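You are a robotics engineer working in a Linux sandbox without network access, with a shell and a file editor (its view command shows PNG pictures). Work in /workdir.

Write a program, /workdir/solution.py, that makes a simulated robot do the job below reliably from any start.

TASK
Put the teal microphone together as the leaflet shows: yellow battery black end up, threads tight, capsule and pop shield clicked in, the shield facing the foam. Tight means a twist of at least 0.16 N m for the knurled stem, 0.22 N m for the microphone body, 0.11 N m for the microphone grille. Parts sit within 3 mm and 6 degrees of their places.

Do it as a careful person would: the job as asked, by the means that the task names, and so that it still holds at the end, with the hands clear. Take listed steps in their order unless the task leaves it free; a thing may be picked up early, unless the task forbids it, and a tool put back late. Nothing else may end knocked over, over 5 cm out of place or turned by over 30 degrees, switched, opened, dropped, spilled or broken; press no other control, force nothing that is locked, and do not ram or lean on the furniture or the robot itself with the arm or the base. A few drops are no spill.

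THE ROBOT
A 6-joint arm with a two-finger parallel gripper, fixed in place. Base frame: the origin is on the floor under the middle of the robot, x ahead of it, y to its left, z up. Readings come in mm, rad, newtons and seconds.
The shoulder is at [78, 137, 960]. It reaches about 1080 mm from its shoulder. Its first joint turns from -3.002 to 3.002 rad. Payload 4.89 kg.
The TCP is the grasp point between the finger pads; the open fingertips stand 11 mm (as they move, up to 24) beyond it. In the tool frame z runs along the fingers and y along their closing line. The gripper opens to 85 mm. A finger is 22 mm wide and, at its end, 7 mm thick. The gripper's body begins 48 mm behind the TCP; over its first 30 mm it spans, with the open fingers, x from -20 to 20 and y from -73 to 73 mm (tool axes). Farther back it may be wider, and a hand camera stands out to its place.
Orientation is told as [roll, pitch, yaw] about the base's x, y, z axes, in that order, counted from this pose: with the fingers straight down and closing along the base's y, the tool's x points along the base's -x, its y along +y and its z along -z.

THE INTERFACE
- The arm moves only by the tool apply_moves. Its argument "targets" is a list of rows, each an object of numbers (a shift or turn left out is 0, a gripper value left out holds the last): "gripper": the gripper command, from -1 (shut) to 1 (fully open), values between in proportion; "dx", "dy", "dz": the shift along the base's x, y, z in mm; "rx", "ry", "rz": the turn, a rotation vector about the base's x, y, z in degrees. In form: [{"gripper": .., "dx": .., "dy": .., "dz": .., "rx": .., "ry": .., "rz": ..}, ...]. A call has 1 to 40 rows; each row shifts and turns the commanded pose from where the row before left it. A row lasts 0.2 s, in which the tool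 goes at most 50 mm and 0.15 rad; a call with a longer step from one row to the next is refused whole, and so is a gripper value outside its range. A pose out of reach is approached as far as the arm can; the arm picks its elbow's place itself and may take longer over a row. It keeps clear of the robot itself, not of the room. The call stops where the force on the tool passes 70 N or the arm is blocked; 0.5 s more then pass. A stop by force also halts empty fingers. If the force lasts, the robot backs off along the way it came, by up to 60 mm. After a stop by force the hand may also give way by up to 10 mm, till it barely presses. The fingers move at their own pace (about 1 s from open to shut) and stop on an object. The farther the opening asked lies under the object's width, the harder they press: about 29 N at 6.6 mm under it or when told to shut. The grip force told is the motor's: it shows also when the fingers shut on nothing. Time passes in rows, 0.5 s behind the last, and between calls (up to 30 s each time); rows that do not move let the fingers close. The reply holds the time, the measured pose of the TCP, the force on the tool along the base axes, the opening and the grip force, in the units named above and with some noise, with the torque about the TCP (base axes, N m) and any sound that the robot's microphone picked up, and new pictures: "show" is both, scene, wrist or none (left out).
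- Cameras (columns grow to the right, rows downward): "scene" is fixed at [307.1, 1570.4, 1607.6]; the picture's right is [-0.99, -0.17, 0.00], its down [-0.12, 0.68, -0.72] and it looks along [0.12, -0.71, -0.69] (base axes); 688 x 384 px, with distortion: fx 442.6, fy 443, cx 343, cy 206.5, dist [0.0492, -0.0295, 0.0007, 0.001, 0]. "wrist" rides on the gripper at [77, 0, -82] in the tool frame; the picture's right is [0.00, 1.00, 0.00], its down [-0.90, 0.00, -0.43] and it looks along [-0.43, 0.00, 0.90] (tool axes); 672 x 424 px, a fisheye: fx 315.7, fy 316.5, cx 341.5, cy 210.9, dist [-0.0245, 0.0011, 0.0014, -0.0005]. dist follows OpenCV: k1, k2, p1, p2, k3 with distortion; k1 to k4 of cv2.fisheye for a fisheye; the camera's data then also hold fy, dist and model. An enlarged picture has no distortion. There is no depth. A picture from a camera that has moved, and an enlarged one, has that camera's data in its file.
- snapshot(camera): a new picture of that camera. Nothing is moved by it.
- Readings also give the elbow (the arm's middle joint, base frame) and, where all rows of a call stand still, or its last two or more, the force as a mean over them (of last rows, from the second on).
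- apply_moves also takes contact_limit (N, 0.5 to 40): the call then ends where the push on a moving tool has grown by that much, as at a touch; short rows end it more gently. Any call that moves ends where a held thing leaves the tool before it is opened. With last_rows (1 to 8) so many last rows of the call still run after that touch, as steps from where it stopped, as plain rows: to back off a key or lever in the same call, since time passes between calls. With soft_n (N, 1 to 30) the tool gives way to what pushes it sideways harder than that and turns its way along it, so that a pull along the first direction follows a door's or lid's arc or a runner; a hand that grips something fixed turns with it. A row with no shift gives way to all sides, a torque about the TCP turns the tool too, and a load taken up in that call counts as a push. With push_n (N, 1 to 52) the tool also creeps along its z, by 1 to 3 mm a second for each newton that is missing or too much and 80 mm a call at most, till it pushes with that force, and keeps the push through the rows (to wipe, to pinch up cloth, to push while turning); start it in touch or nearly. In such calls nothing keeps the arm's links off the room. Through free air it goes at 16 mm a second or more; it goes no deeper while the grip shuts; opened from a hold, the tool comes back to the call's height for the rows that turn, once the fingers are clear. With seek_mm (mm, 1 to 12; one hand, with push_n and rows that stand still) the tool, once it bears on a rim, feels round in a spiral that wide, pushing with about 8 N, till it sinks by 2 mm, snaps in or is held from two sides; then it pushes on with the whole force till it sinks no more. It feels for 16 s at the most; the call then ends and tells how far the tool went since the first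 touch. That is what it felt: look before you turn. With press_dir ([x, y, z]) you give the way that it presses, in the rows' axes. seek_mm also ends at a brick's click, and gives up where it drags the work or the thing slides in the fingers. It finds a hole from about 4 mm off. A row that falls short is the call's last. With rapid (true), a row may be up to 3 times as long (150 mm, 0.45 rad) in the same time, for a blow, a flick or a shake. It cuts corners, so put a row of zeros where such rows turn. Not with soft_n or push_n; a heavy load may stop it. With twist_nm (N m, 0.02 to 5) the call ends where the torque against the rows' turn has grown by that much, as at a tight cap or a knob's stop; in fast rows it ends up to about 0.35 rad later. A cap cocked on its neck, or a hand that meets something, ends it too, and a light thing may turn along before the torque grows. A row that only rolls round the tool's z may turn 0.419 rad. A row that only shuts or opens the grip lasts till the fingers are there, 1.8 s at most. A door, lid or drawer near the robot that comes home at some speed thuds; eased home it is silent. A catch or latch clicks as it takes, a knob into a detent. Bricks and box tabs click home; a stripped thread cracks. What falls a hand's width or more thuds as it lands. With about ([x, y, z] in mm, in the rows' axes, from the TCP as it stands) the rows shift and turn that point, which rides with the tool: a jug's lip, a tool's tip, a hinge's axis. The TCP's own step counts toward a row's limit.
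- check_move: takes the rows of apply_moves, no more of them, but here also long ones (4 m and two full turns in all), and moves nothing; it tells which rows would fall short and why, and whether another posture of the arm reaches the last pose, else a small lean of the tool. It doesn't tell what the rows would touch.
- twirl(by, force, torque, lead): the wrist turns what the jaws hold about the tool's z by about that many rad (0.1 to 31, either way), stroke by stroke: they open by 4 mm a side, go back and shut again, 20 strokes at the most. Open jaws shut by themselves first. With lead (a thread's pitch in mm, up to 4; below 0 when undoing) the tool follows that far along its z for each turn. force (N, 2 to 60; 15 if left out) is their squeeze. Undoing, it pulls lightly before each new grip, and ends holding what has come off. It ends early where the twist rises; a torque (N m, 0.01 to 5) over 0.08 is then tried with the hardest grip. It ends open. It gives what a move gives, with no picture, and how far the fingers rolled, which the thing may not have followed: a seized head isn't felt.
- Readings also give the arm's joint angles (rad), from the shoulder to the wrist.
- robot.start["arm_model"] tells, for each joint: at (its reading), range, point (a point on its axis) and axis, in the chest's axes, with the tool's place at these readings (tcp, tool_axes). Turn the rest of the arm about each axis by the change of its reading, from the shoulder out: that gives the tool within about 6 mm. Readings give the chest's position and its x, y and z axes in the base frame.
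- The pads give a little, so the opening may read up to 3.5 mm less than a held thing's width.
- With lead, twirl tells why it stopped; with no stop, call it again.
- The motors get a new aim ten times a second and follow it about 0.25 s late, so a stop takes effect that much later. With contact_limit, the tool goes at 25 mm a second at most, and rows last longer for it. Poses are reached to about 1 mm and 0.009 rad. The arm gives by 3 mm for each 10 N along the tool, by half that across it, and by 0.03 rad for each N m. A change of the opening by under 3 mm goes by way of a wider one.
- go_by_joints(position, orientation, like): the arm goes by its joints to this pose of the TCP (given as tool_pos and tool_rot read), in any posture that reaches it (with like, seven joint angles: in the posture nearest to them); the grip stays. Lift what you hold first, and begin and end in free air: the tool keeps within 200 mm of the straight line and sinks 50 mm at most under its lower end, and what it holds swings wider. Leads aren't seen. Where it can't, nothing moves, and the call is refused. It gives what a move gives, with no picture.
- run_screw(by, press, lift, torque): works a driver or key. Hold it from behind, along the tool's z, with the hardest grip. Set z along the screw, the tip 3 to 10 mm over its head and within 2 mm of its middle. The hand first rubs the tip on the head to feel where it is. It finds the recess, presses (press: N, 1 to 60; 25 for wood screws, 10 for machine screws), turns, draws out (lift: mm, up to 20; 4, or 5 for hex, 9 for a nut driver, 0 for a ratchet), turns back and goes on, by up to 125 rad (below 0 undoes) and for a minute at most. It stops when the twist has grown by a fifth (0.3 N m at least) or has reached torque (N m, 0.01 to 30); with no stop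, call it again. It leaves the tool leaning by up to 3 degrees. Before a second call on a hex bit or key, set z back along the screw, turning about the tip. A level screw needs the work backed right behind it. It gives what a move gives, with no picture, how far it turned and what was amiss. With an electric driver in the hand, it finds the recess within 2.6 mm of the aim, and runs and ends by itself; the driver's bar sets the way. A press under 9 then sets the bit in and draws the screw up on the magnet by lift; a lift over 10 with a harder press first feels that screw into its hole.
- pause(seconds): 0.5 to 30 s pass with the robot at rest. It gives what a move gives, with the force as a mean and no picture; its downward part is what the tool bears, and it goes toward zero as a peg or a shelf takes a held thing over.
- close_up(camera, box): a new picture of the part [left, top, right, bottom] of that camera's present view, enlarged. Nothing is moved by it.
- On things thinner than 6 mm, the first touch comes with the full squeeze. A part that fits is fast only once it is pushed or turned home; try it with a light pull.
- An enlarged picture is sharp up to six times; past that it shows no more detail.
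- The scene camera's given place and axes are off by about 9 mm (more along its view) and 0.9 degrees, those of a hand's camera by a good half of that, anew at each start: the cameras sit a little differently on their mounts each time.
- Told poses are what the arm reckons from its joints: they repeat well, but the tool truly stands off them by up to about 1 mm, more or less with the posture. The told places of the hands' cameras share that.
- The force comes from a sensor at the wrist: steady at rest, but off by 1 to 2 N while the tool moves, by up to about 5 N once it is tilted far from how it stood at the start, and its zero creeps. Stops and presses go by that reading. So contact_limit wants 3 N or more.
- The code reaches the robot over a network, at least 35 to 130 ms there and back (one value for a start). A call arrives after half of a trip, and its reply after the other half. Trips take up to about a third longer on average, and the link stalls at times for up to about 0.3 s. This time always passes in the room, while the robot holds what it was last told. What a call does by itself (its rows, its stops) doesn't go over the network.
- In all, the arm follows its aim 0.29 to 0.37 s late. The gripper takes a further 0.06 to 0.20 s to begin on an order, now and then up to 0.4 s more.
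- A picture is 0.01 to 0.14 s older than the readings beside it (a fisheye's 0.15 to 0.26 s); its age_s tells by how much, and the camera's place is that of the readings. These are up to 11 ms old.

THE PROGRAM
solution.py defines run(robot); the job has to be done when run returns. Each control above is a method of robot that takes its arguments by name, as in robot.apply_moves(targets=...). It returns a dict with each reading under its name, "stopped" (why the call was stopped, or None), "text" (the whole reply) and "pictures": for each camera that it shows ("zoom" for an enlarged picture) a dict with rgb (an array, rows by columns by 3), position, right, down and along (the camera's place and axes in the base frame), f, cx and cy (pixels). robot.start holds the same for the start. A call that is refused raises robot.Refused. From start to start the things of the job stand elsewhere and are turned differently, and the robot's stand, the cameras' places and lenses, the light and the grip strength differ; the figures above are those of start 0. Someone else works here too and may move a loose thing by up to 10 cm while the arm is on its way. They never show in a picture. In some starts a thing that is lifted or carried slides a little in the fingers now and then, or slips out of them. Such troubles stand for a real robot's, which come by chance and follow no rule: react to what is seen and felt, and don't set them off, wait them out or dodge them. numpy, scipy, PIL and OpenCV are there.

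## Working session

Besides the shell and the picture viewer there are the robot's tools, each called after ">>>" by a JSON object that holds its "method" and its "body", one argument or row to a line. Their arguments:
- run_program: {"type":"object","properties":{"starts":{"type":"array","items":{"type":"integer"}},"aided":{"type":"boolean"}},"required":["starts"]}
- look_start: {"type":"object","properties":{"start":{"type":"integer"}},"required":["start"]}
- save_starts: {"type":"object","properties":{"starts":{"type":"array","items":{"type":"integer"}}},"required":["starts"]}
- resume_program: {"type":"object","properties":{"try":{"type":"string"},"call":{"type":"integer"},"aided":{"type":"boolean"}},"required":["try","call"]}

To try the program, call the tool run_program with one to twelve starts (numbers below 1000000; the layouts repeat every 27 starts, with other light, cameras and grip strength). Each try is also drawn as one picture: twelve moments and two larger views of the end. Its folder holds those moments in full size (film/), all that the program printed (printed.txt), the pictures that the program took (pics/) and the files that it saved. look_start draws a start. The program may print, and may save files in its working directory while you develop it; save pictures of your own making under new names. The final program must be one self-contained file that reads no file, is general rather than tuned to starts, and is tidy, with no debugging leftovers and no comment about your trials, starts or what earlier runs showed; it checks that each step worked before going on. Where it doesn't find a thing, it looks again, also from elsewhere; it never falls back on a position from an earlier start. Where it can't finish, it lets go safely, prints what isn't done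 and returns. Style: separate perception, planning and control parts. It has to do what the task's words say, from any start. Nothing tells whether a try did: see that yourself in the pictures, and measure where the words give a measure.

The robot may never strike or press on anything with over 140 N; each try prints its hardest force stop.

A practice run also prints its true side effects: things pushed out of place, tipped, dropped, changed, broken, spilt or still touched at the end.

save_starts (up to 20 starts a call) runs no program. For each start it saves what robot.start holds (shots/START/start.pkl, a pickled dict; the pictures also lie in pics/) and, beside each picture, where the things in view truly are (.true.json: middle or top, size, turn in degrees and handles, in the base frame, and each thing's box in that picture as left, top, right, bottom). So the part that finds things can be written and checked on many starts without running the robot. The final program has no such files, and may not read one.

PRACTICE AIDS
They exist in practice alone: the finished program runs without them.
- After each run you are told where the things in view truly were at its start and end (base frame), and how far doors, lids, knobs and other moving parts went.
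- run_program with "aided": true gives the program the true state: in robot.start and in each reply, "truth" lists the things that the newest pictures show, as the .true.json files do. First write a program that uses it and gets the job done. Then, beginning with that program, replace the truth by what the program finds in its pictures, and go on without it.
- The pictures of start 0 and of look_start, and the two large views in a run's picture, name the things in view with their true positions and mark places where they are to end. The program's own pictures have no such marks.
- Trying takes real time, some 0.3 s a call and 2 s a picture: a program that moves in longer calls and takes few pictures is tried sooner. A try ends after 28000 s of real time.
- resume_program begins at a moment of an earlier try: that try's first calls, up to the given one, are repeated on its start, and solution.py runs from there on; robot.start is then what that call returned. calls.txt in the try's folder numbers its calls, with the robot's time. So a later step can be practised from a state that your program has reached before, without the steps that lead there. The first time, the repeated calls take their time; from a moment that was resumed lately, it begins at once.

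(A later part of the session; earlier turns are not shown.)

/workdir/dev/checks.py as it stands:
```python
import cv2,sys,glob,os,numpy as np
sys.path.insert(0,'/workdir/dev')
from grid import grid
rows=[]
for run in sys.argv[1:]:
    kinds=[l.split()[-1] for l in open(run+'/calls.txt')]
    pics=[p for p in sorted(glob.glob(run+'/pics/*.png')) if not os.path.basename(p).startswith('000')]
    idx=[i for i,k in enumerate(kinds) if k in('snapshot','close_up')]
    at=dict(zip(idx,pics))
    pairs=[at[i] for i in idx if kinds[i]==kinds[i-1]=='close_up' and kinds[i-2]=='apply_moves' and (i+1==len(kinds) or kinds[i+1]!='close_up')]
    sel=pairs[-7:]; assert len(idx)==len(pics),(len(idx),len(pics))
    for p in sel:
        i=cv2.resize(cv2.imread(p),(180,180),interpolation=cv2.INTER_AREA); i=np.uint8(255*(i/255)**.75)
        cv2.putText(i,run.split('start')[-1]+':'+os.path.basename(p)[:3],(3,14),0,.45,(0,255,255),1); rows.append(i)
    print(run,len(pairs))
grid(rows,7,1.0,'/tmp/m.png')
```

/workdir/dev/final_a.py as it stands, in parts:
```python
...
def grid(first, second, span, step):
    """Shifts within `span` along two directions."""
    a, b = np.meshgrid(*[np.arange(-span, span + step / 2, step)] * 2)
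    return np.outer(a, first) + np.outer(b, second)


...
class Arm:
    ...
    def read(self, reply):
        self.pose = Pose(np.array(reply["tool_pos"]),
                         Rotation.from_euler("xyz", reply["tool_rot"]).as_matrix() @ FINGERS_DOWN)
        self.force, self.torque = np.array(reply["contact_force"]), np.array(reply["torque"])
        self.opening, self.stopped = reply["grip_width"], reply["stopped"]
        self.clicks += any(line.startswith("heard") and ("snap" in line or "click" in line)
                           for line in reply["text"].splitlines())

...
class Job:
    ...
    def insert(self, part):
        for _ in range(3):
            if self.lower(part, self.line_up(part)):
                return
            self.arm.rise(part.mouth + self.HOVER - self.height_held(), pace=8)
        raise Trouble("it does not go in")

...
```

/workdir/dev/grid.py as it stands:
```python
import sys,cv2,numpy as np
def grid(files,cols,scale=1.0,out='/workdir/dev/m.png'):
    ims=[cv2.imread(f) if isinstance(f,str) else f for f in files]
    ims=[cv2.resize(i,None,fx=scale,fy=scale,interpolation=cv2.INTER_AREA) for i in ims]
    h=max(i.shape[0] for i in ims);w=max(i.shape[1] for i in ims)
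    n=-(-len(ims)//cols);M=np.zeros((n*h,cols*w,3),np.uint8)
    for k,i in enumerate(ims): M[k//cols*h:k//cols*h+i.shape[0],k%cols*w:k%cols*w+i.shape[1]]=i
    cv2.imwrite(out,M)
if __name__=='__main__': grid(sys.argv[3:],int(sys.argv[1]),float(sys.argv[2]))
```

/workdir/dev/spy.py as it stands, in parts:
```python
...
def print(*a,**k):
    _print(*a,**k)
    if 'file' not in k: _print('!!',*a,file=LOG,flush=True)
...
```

View /tmp/m.png

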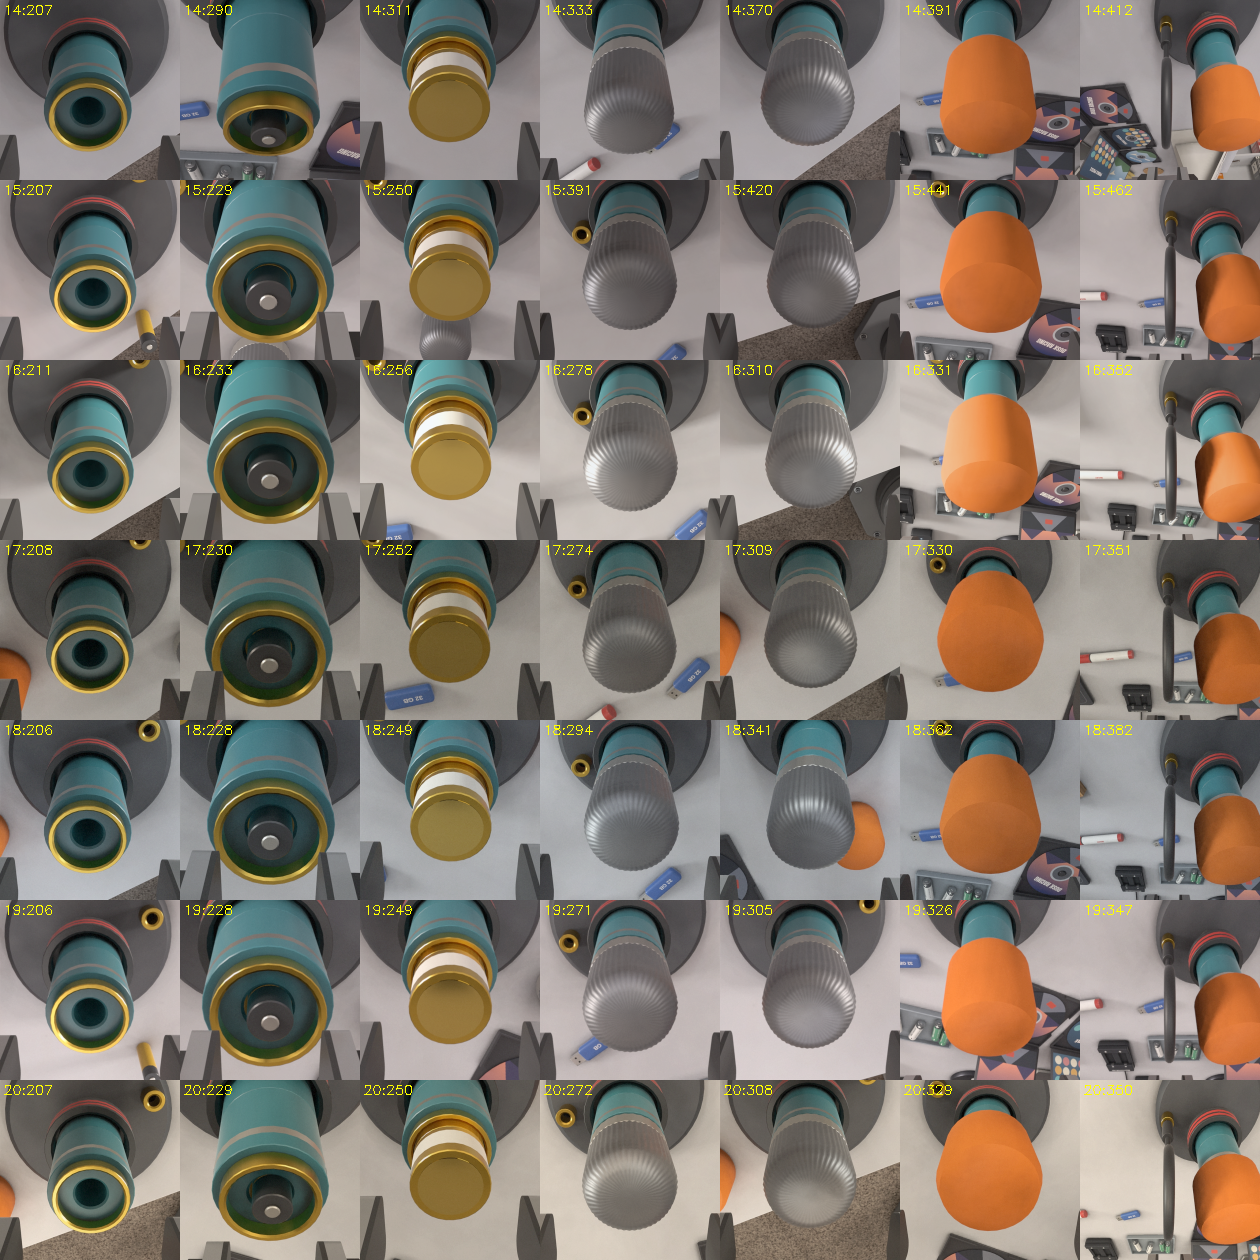

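>>> {"method": "run_program", "body": {
  "starts": [21,22,23,24,25,26]
}}

```text
start 21: the program ran to its end; ended at 694 s after 303 calls; force stops 0; side effects: none; picture: runs/025_start21/film.png
truly, at the start (base frame, mm): round microphone foot middle [542.0, 665.0, 778.0], turned -44.0 degrees; shock mount middle [572.0, 472.0, 771.0], turned 160.0 degrees; yellow battery middle [729.0, 475.0, 785.0], turned -131.0 degrees; foam cover middle [364.0, 730.0, 789.0], turned 45.0 degrees; knurled stem middle [662.0, 702.0, 787.0], turned 69.0 degrees; microphone body middle [416.0, 622.0, 801.0], turned -168.0 degrees; microphone capsule middle [740.0, 391.0, 777.0], turned -141.0 degrees; microphone grille middle [403.0, 830.0, 785.0], turned -51.0 degrees; pop shield middle [689.0, 566.0, 855.0], turned 45.0 degrees
truly, at the end (base frame, mm): round microphone foot middle [541.0, 665.0, 778.0], turned -44.0 degrees; shock mount middle [541.0, 666.0, 831.0], turned 165.0 degrees; foam cover middle [542.0, 665.0, 930.0], turned 32.0 degrees; knurled stem middle [541.0, 665.0, 807.0], turned 18.0 degrees; microphone body middle [541.0, 665.0, 865.0], turned 170.0 degrees; pop shield middle [579.0, 629.0, 871.0], turned 137.0 degrees; wooden parts holder middle [669.0, 551.0, 770.0], turned -45.0 degrees; usb stick middle [679.0, 764.0, 764.0], turned -25.0 degrees
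truly, parts that move: racing game case lid turns from 0 (shut) to 115 (open) degrees: 115 at the start, 115 to 115 on the way, 115 at the end; puzzle game case lid turns from 0 (shut) to 115 (open) degrees: 108 at the start, 108 to 108 on the way, 108 at the end
The microphone is assembled.

start 22: the program ran to its end; ended at 747 s after 323 calls; force stops 0; side effects: none; picture: runs/025_start22/film.png
truly, at the start (base frame, mm): round microphone foot middle [502.0, 591.0, 778.0], turned -44.0 degrees; shock mount middle [694.0, 515.0, 771.0], turned 170.0 degrees; yellow battery middle [653.0, 340.0, 785.0], turned -179.0 degrees; foam cover middle [391.0, 649.0, 789.0], turned 132.0 degrees; knurled stem middle [609.0, 671.0, 787.0], turned -99.0 degrees; microphone body middle [486.0, 760.0, 801.0], turned -148.0 degrees; microphone capsule middle [603.0, 458.0, 777.0], turned 156.0 degrees; microphone grille middle [544.0, 710.0, 785.0], turned -16.0 degrees; pop shield middle [786.0, 466.0, 855.0], turned 48.0 degrees
truly, at the end (base frame, mm): round microphone foot middle [502.0, 590.0, 778.0], turned -44.0 degrees; shock mount middle [501.0, 591.0, 831.0], turned 179.0 degrees; foam cover middle [502.0, 591.0, 930.0], turned 82.0 degrees; knurled stem middle [502.0, 590.0, 807.0], turned -105.0 degrees; microphone body middle [502.0, 590.0, 865.0], turned 158.0 degrees; pop shield middle [539.0, 554.0, 871.0], turned 136.0 degrees
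truly, parts that move: racing game case lid turns from 0 (shut) to 115 (open) degrees: 115 at the start, 115 to 115 on the way, 115 at the end; puzzle game case lid turns from 0 (shut) to 115 (open) degrees: 108 at the start, 108 to 108 on the way, 108 at the end
The microphone is assembled.

start 23: the program ran to its end; ended at 671 s after 305 calls; force stops 0; side effects: none; picture: runs/025_start23/film.png
truly, at the start (base frame, mm): round microphone foot middle [586.0, 488.0, 778.0], turned 53.0 degrees; shock mount middle [622.0, 288.0, 771.0], turned -111.0 degrees; yellow battery middle [784.0, 273.0, 785.0], turned 29.0 degrees; foam cover middle [428.0, 741.0, 789.0], turned 135.0 degrees; knurled stem middle [450.0, 574.0, 787.0], turned 175.0 degrees; microphone body middle [413.0, 646.0, 801.0], turned 53.0 degrees; microphone capsule middle [520.0, 390.0, 777.0], turned 112.0 degrees; microphone grille middle [519.0, 588.0, 785.0], turned 147.0 degrees; pop shield middle [728.0, 424.0, 855.0], turned 66.0 degrees
truly, at the end (base frame, mm): round microphone foot middle [586.0, 487.0, 778.0], turned 52.0 degrees; shock mount middle [585.0, 487.0, 831.0], turned -107.0 degrees; foam cover middle [586.0, 488.0, 930.0], turned 139.0 degrees; knurled stem middle [586.0, 487.0, 807.0], turned -119.0 degrees; microphone body middle [586.0, 487.0, 865.0], turned 13.0 degrees; pop shield middle [618.0, 528.0, 871.0], turned 52.0 degrees; wooden parts holder middle [714.0, 403.0, 770.0], turned -24.0 degrees; usb stick middle [679.0, 622.0, 764.0], turned -25.0 degrees; marker pen middle [788.0, 506.0, 769.0], turned -37.0 degrees
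truly, parts that move: racing game case lid turns from 0 (shut) to 115 (open) degrees: 115 at the start, 115 to 115 on the way, 115 at the end; puzzle game case lid turns from 0 (shut) to 115 (open) degrees: 108 at the start, 108 to 108 on the way, 108 at the end
The microphone is assembled.

start 24: the program ran to its end; ended at 686 s after 312 calls; force stops 0; side effects: none; picture: runs/025_start24/film.png
truly, at the start (base frame, mm): round microphone foot middle [402.0, 593.0, 778.0], turned -57.0 degrees; shock mount middle [557.0, 537.0, 771.0], turned -72.0 degrees; yellow battery middle [581.0, 343.0, 785.0], turned 14.0 degrees; foam cover middle [335.0, 736.0, 789.0], turned -35.0 degrees; knurled stem middle [398.0, 788.0, 787.0], turned 159.0 degrees; microphone body middle [282.0, 651.0, 801.0], turned 31.0 degrees; microphone capsule middle [489.0, 436.0, 777.0], turned 87.0 degrees; microphone grille middle [505.0, 670.0, 785.0], turned -136.0 degrees; pop shield middle [704.0, 439.0, 855.0], turned 57.0 degrees
truly, at the end (base frame, mm): round microphone foot middle [402.0, 593.0, 778.0], turned -58.0 degrees; shock mount middle [402.0, 594.0, 831.0], turned -62.0 degrees; foam cover middle [403.0, 594.0, 930.0], turned -116.0 degrees; knurled stem middle [402.0, 593.0, 807.0], turned 88.0 degrees; microphone body middle [402.0, 593.0, 865.0], turned 6.0 degrees; pop shield middle [429.0, 549.0, 871.0], turned 123.0 degrees
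truly, parts that move: racing game case lid turns from 0 (shut) to 115 (open) degrees: 115 at the start, 115 to 115 on the way, 115 at the end; puzzle game case lid turns from 0 (shut) to 115 (open) degrees: 108 at the start, 108 to 108 on the way, 108 at the end
The microphone is assembled.

start 25: the program ran to its end; ended at 745 s after 331 calls; force stops 0; side effects: none; picture: runs/025_start25/film.png
truly, at the start (base frame, mm): round microphone foot middle [493.0, 657.0, 778.0], turned -34.0 degrees; shock mount middle [655.0, 602.0, 771.0], turned -173.0 degrees; yellow battery middle [521.0, 500.0, 785.0], turned -51.0 degrees; foam cover middle [366.0, 769.0, 789.0], turned 22.0 degrees; knurled stem middle [582.0, 558.0, 787.0], turned 15.0 degrees; microphone body middle [365.0, 607.0, 801.0], turned 27.0 degrees; microphone capsule middle [733.0, 538.0, 777.0], turned -130.0 degrees; microphone grille middle [314.0, 701.0, 785.0], turned -143.0 degrees; pop shield middle [685.0, 489.0, 855.0], turned 45.0 degrees
truly, at the end (base frame, mm): round microphone foot middle [494.0, 657.0, 778.0], turned -34.0 degrees; shock mount middle [494.0, 657.0, 831.0], turned -94.0 degrees; foam cover middle [494.0, 658.0, 930.0], turned 11.0 degrees; knurled stem middle [494.0, 657.0, 807.0], turned 2.0 degrees; microphone body middle [494.0, 657.0, 865.0], turned 3.0 degrees; pop shield middle [537.0, 628.0, 871.0], turned 147.0 degrees; usb stick middle [643.0, 728.0, 764.0], turned -25.0 degrees; wooden parts holder middle [665.0, 474.0, 770.0], turned -45.0 degrees
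truly, parts that move: racing game case lid turns from 0 (shut) to 115 (open) degrees: 115 at the start, 115 to 115 on the way, 115 at the end; puzzle game case lid turns from 0 (shut) to 115 (open) degrees: 108 at the start, 108 to 108 on the way, 108 at the end
The microphone is assembled.

start 26: the program ran to its end; ended at 722 s after 330 calls; force stops 0; side effects: none; picture: runs/025_start26/film.png
truly, at the start (base frame, mm): round microphone foot middle [487.0, 730.0, 778.0], turned -138.0 degrees; shock mount middle [666.0, 684.0, 771.0], turned 71.0 degrees; yellow battery middle [797.0, 500.0, 785.0], turned -33.0 degrees; foam cover middle [338.0, 826.0, 789.0], turned -128.0 degrees; knurled stem middle [590.0, 657.0, 787.0], turned 66.0 degrees; microphone body middle [408.0, 877.0, 801.0], turned 161.0 degrees; microphone capsule middle [602.0, 560.0, 777.0], turned -130.0 degrees; microphone grille middle [536.0, 858.0, 785.0], turned 78.0 degrees; pop shield middle [703.0, 510.0, 855.0], turned 68.0 degrees
truly, at the end (base frame, mm): round microphone foot middle [487.0, 730.0, 778.0], turned -138.0 degrees; shock mount middle [487.0, 730.0, 831.0], turned 69.0 degrees; foam cover middle [488.0, 730.0, 930.0], turned -179.0 degrees; knurled stem middle [487.0, 730.0, 807.0], turned 70.0 degrees; microphone body middle [487.0, 730.0, 865.0], turned 110.0 degrees; pop shield middle [448.0, 695.0, 871.0], turned -139.0 degrees
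truly, parts that move: racing game case lid turns from 0 (shut) to 115 (open) degrees: 115 at the start, 115 to 115 on the way, 115 at the end; puzzle game case lid turns from 0 (shut) to 115 (open) degrees: 108 at the start, 108 to 108 on the way, 108 at the end
knurled stem: it slipped out of the fingers
The microphone is assembled.
```

```bash
cd /workdir; python3 dev/checks.py runs/025_start*; cmp solution.py dev/final_a.py && echo same; python3 - <<'EOF'
import glob,os,cv2,sys,numpy as np
sys.path.insert(0,'/workdir/dev')
from grid import grid
for run in sorted(glob.glob('/workdir/runs/02[45]_start*')):
    pics=sorted(glob.glob(run+'/pics/*.png'))
    print(os.path.basename(run),'wide',[os.path.basename(p)[:3] for p in pics if 'wrist' in p][14:], open(run+'/printed.txt').read().strip().splitlines())
ims=[]
for run,lo,hi in (('024_start14',207,290),('024_start18',249,294),('025_start26',55,125)):
    ps=[p for p in sorted(glob.glob(f'/workdir/runs/{run}/pics/*_wrist.png')) if lo<int(os.path.basename(p)[:3])<hi]
    ps=ps if len(ps)<=3 else [ps[0],ps[1],ps[-1]]
    for k in range(3):
        i=cv2.imread(ps[k])[:,86:586].copy() if k<len(ps) else np.zeros((424,500,3),np.uint8)
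        if k<len(ps): cv2.putText(i,run[9:]+':'+os.path.basename(ps[k])[:3],(5,20),0,.6,(0,255,255),2)
        ims.append(i)
grid(ims,3,0.9,'/tmp/m2.png')
EOF
```

```text
runs/025_start21 11
runs/025_start22 12
runs/025_start23 11
runs/025_start24 11
runs/025_start25 11
runs/025_start26 11
same
024_start14 wide ['062', '127', '149', '210', '219', '234', '241', '249', '256', '271', '292', '313', '372', '393'] ['The microphone is assembled.']
024_start15 wide ['062', '124', '146', '210', '231', '252', '271', '291', '293', '311', '330', '333', '350', '371', '422', '443'] ['grille: it is not to be seen in the fingers', 'The microphone is assembled.']
024_start16 wide ['062', '128', '152', '214', '235', '258', '312', '333'] ['The microphone is assembled.']
024_start17 wide ['062', '126', '148', '210', '232', '254', '311', '332'] ['The microphone is assembled.']
024_start18 wide ['062', '126', '148', '209', '230', '251', '255', '274', '343', '364'] ['The microphone is assembled.']
024_start19 wide ['062', '125', '147', '209', '230', '251', '307', '328'] ['The microphone is assembled.']
024_start20 wide ['062', '127', '149', '210', '231', '252', '310', '331'] ['The microphone is assembled.']
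025_start21 wide ['062', '127', '149', '207', '229', '250', '304', '325'] ['The microphone is assembled.']
025_start22 wide ['062', '126', '130', '148', '170', '229', '250', '271', '325', '346'] ['The microphone is assembled.']
025_start23 wide ['062', '121', '143', '208', '229', '250', '304', '325'] ['The microphone is assembled.']
025_start24 wide ['062', '130', '152', '211', '233', '254', '313', '334'] ['The microphone is assembled.']
025_start25 wide ['062', '126', '130', '152', '173', '236', '257', '278', '333', '354'] ['The microphone is assembled.']
025_start26 wide ['062', '076', '088', '150', '172', '236', '257', '278', '330', '351'] ['knurled stem: it slipped out of the fingers', 'The microphone is assembled.']
```

View /tmp/m.png

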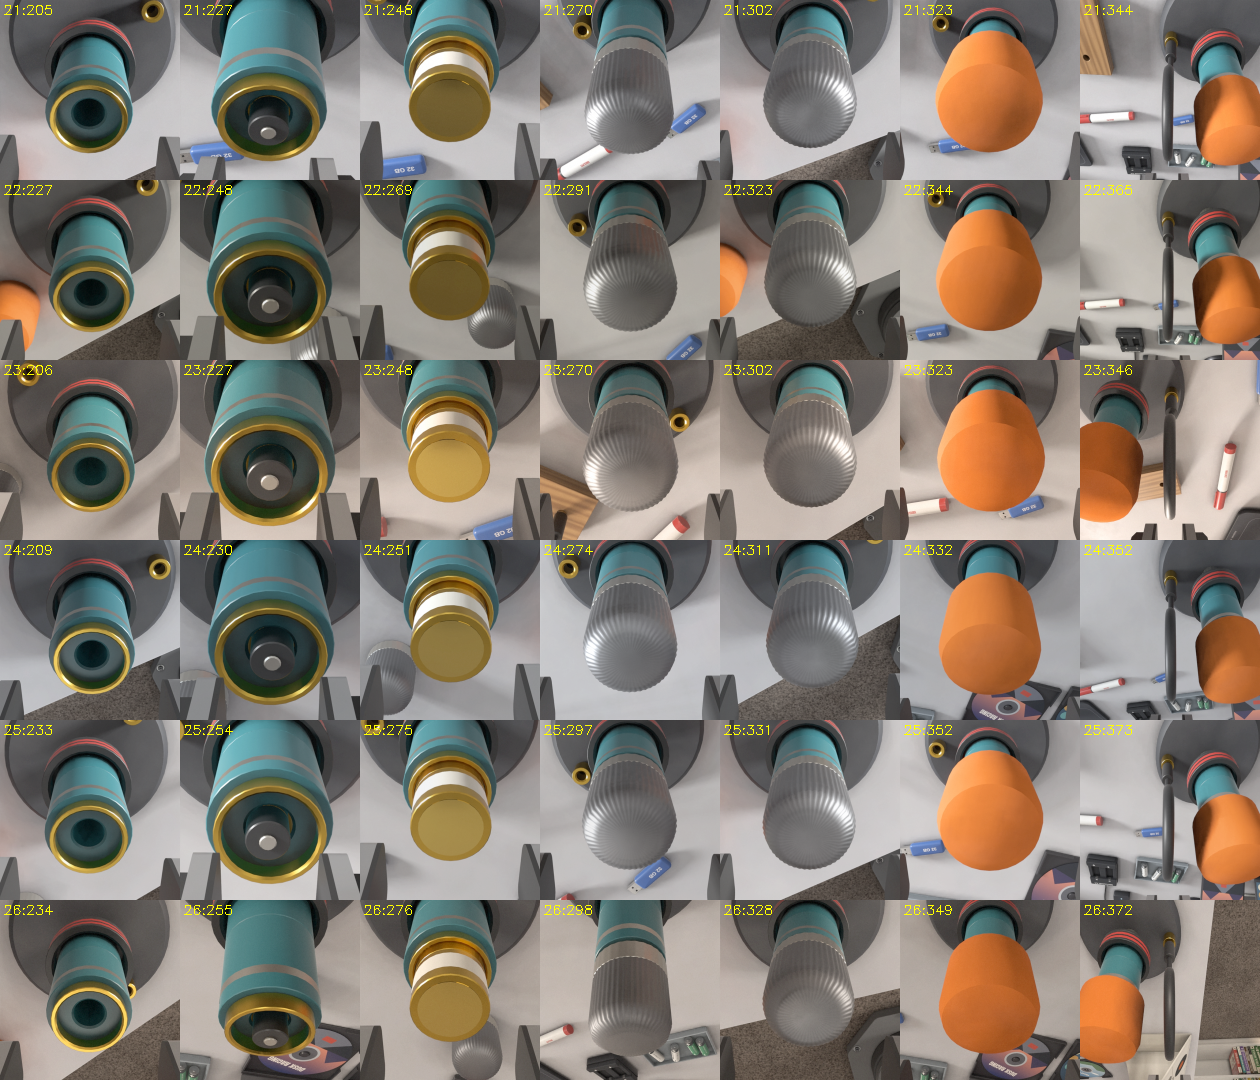

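View /tmp/m2.png

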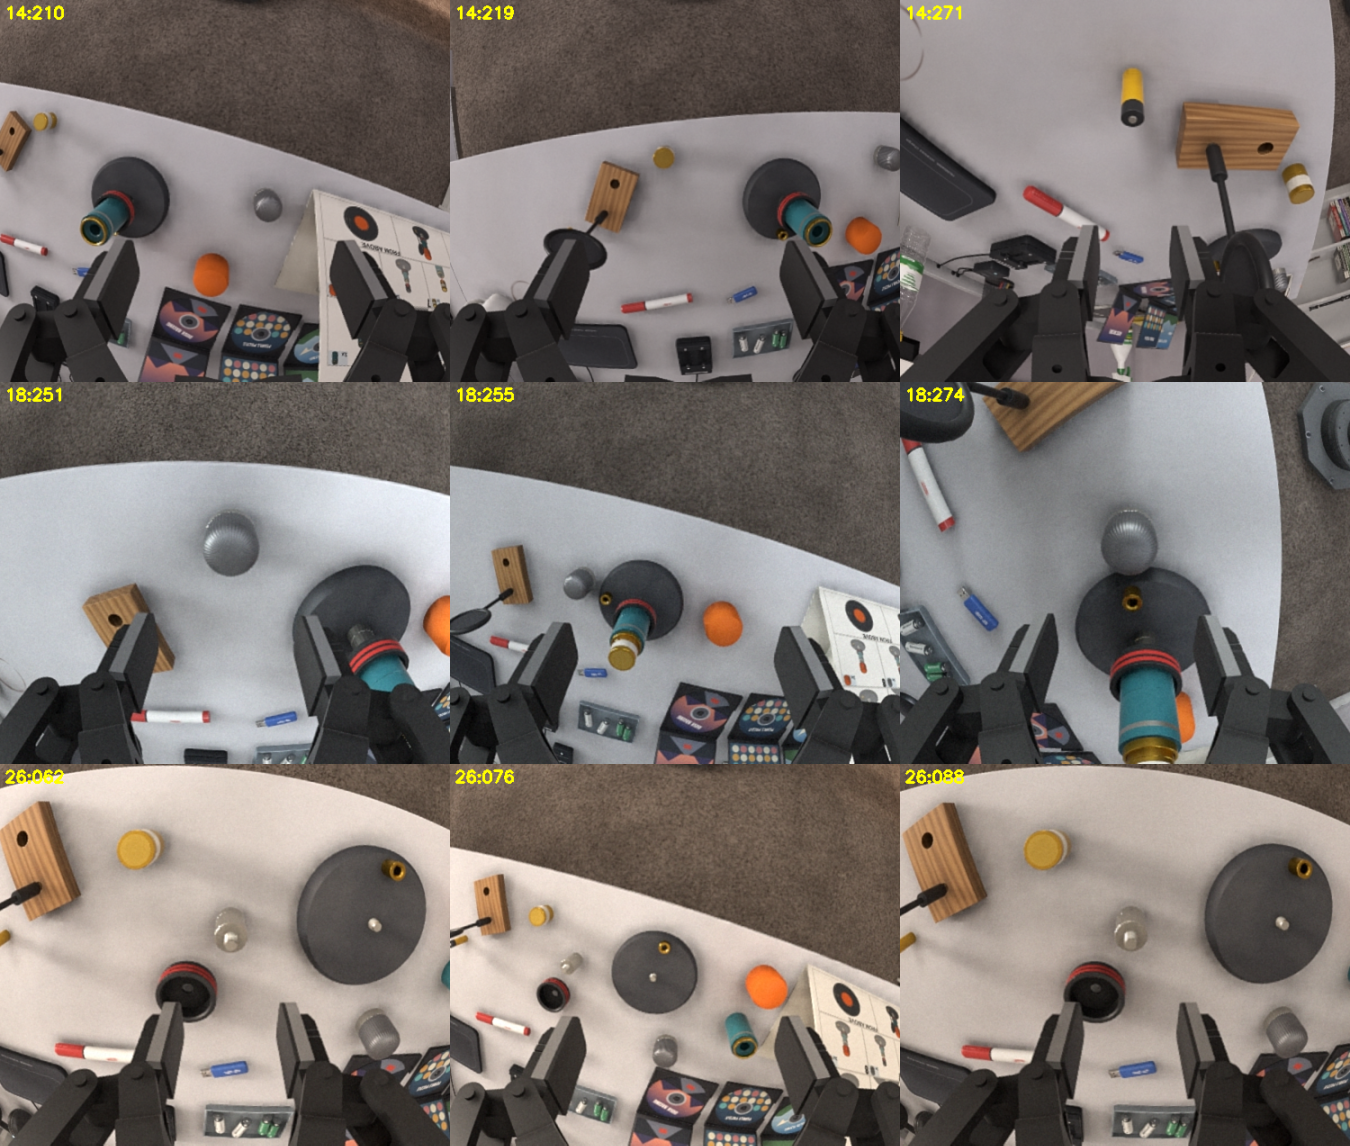

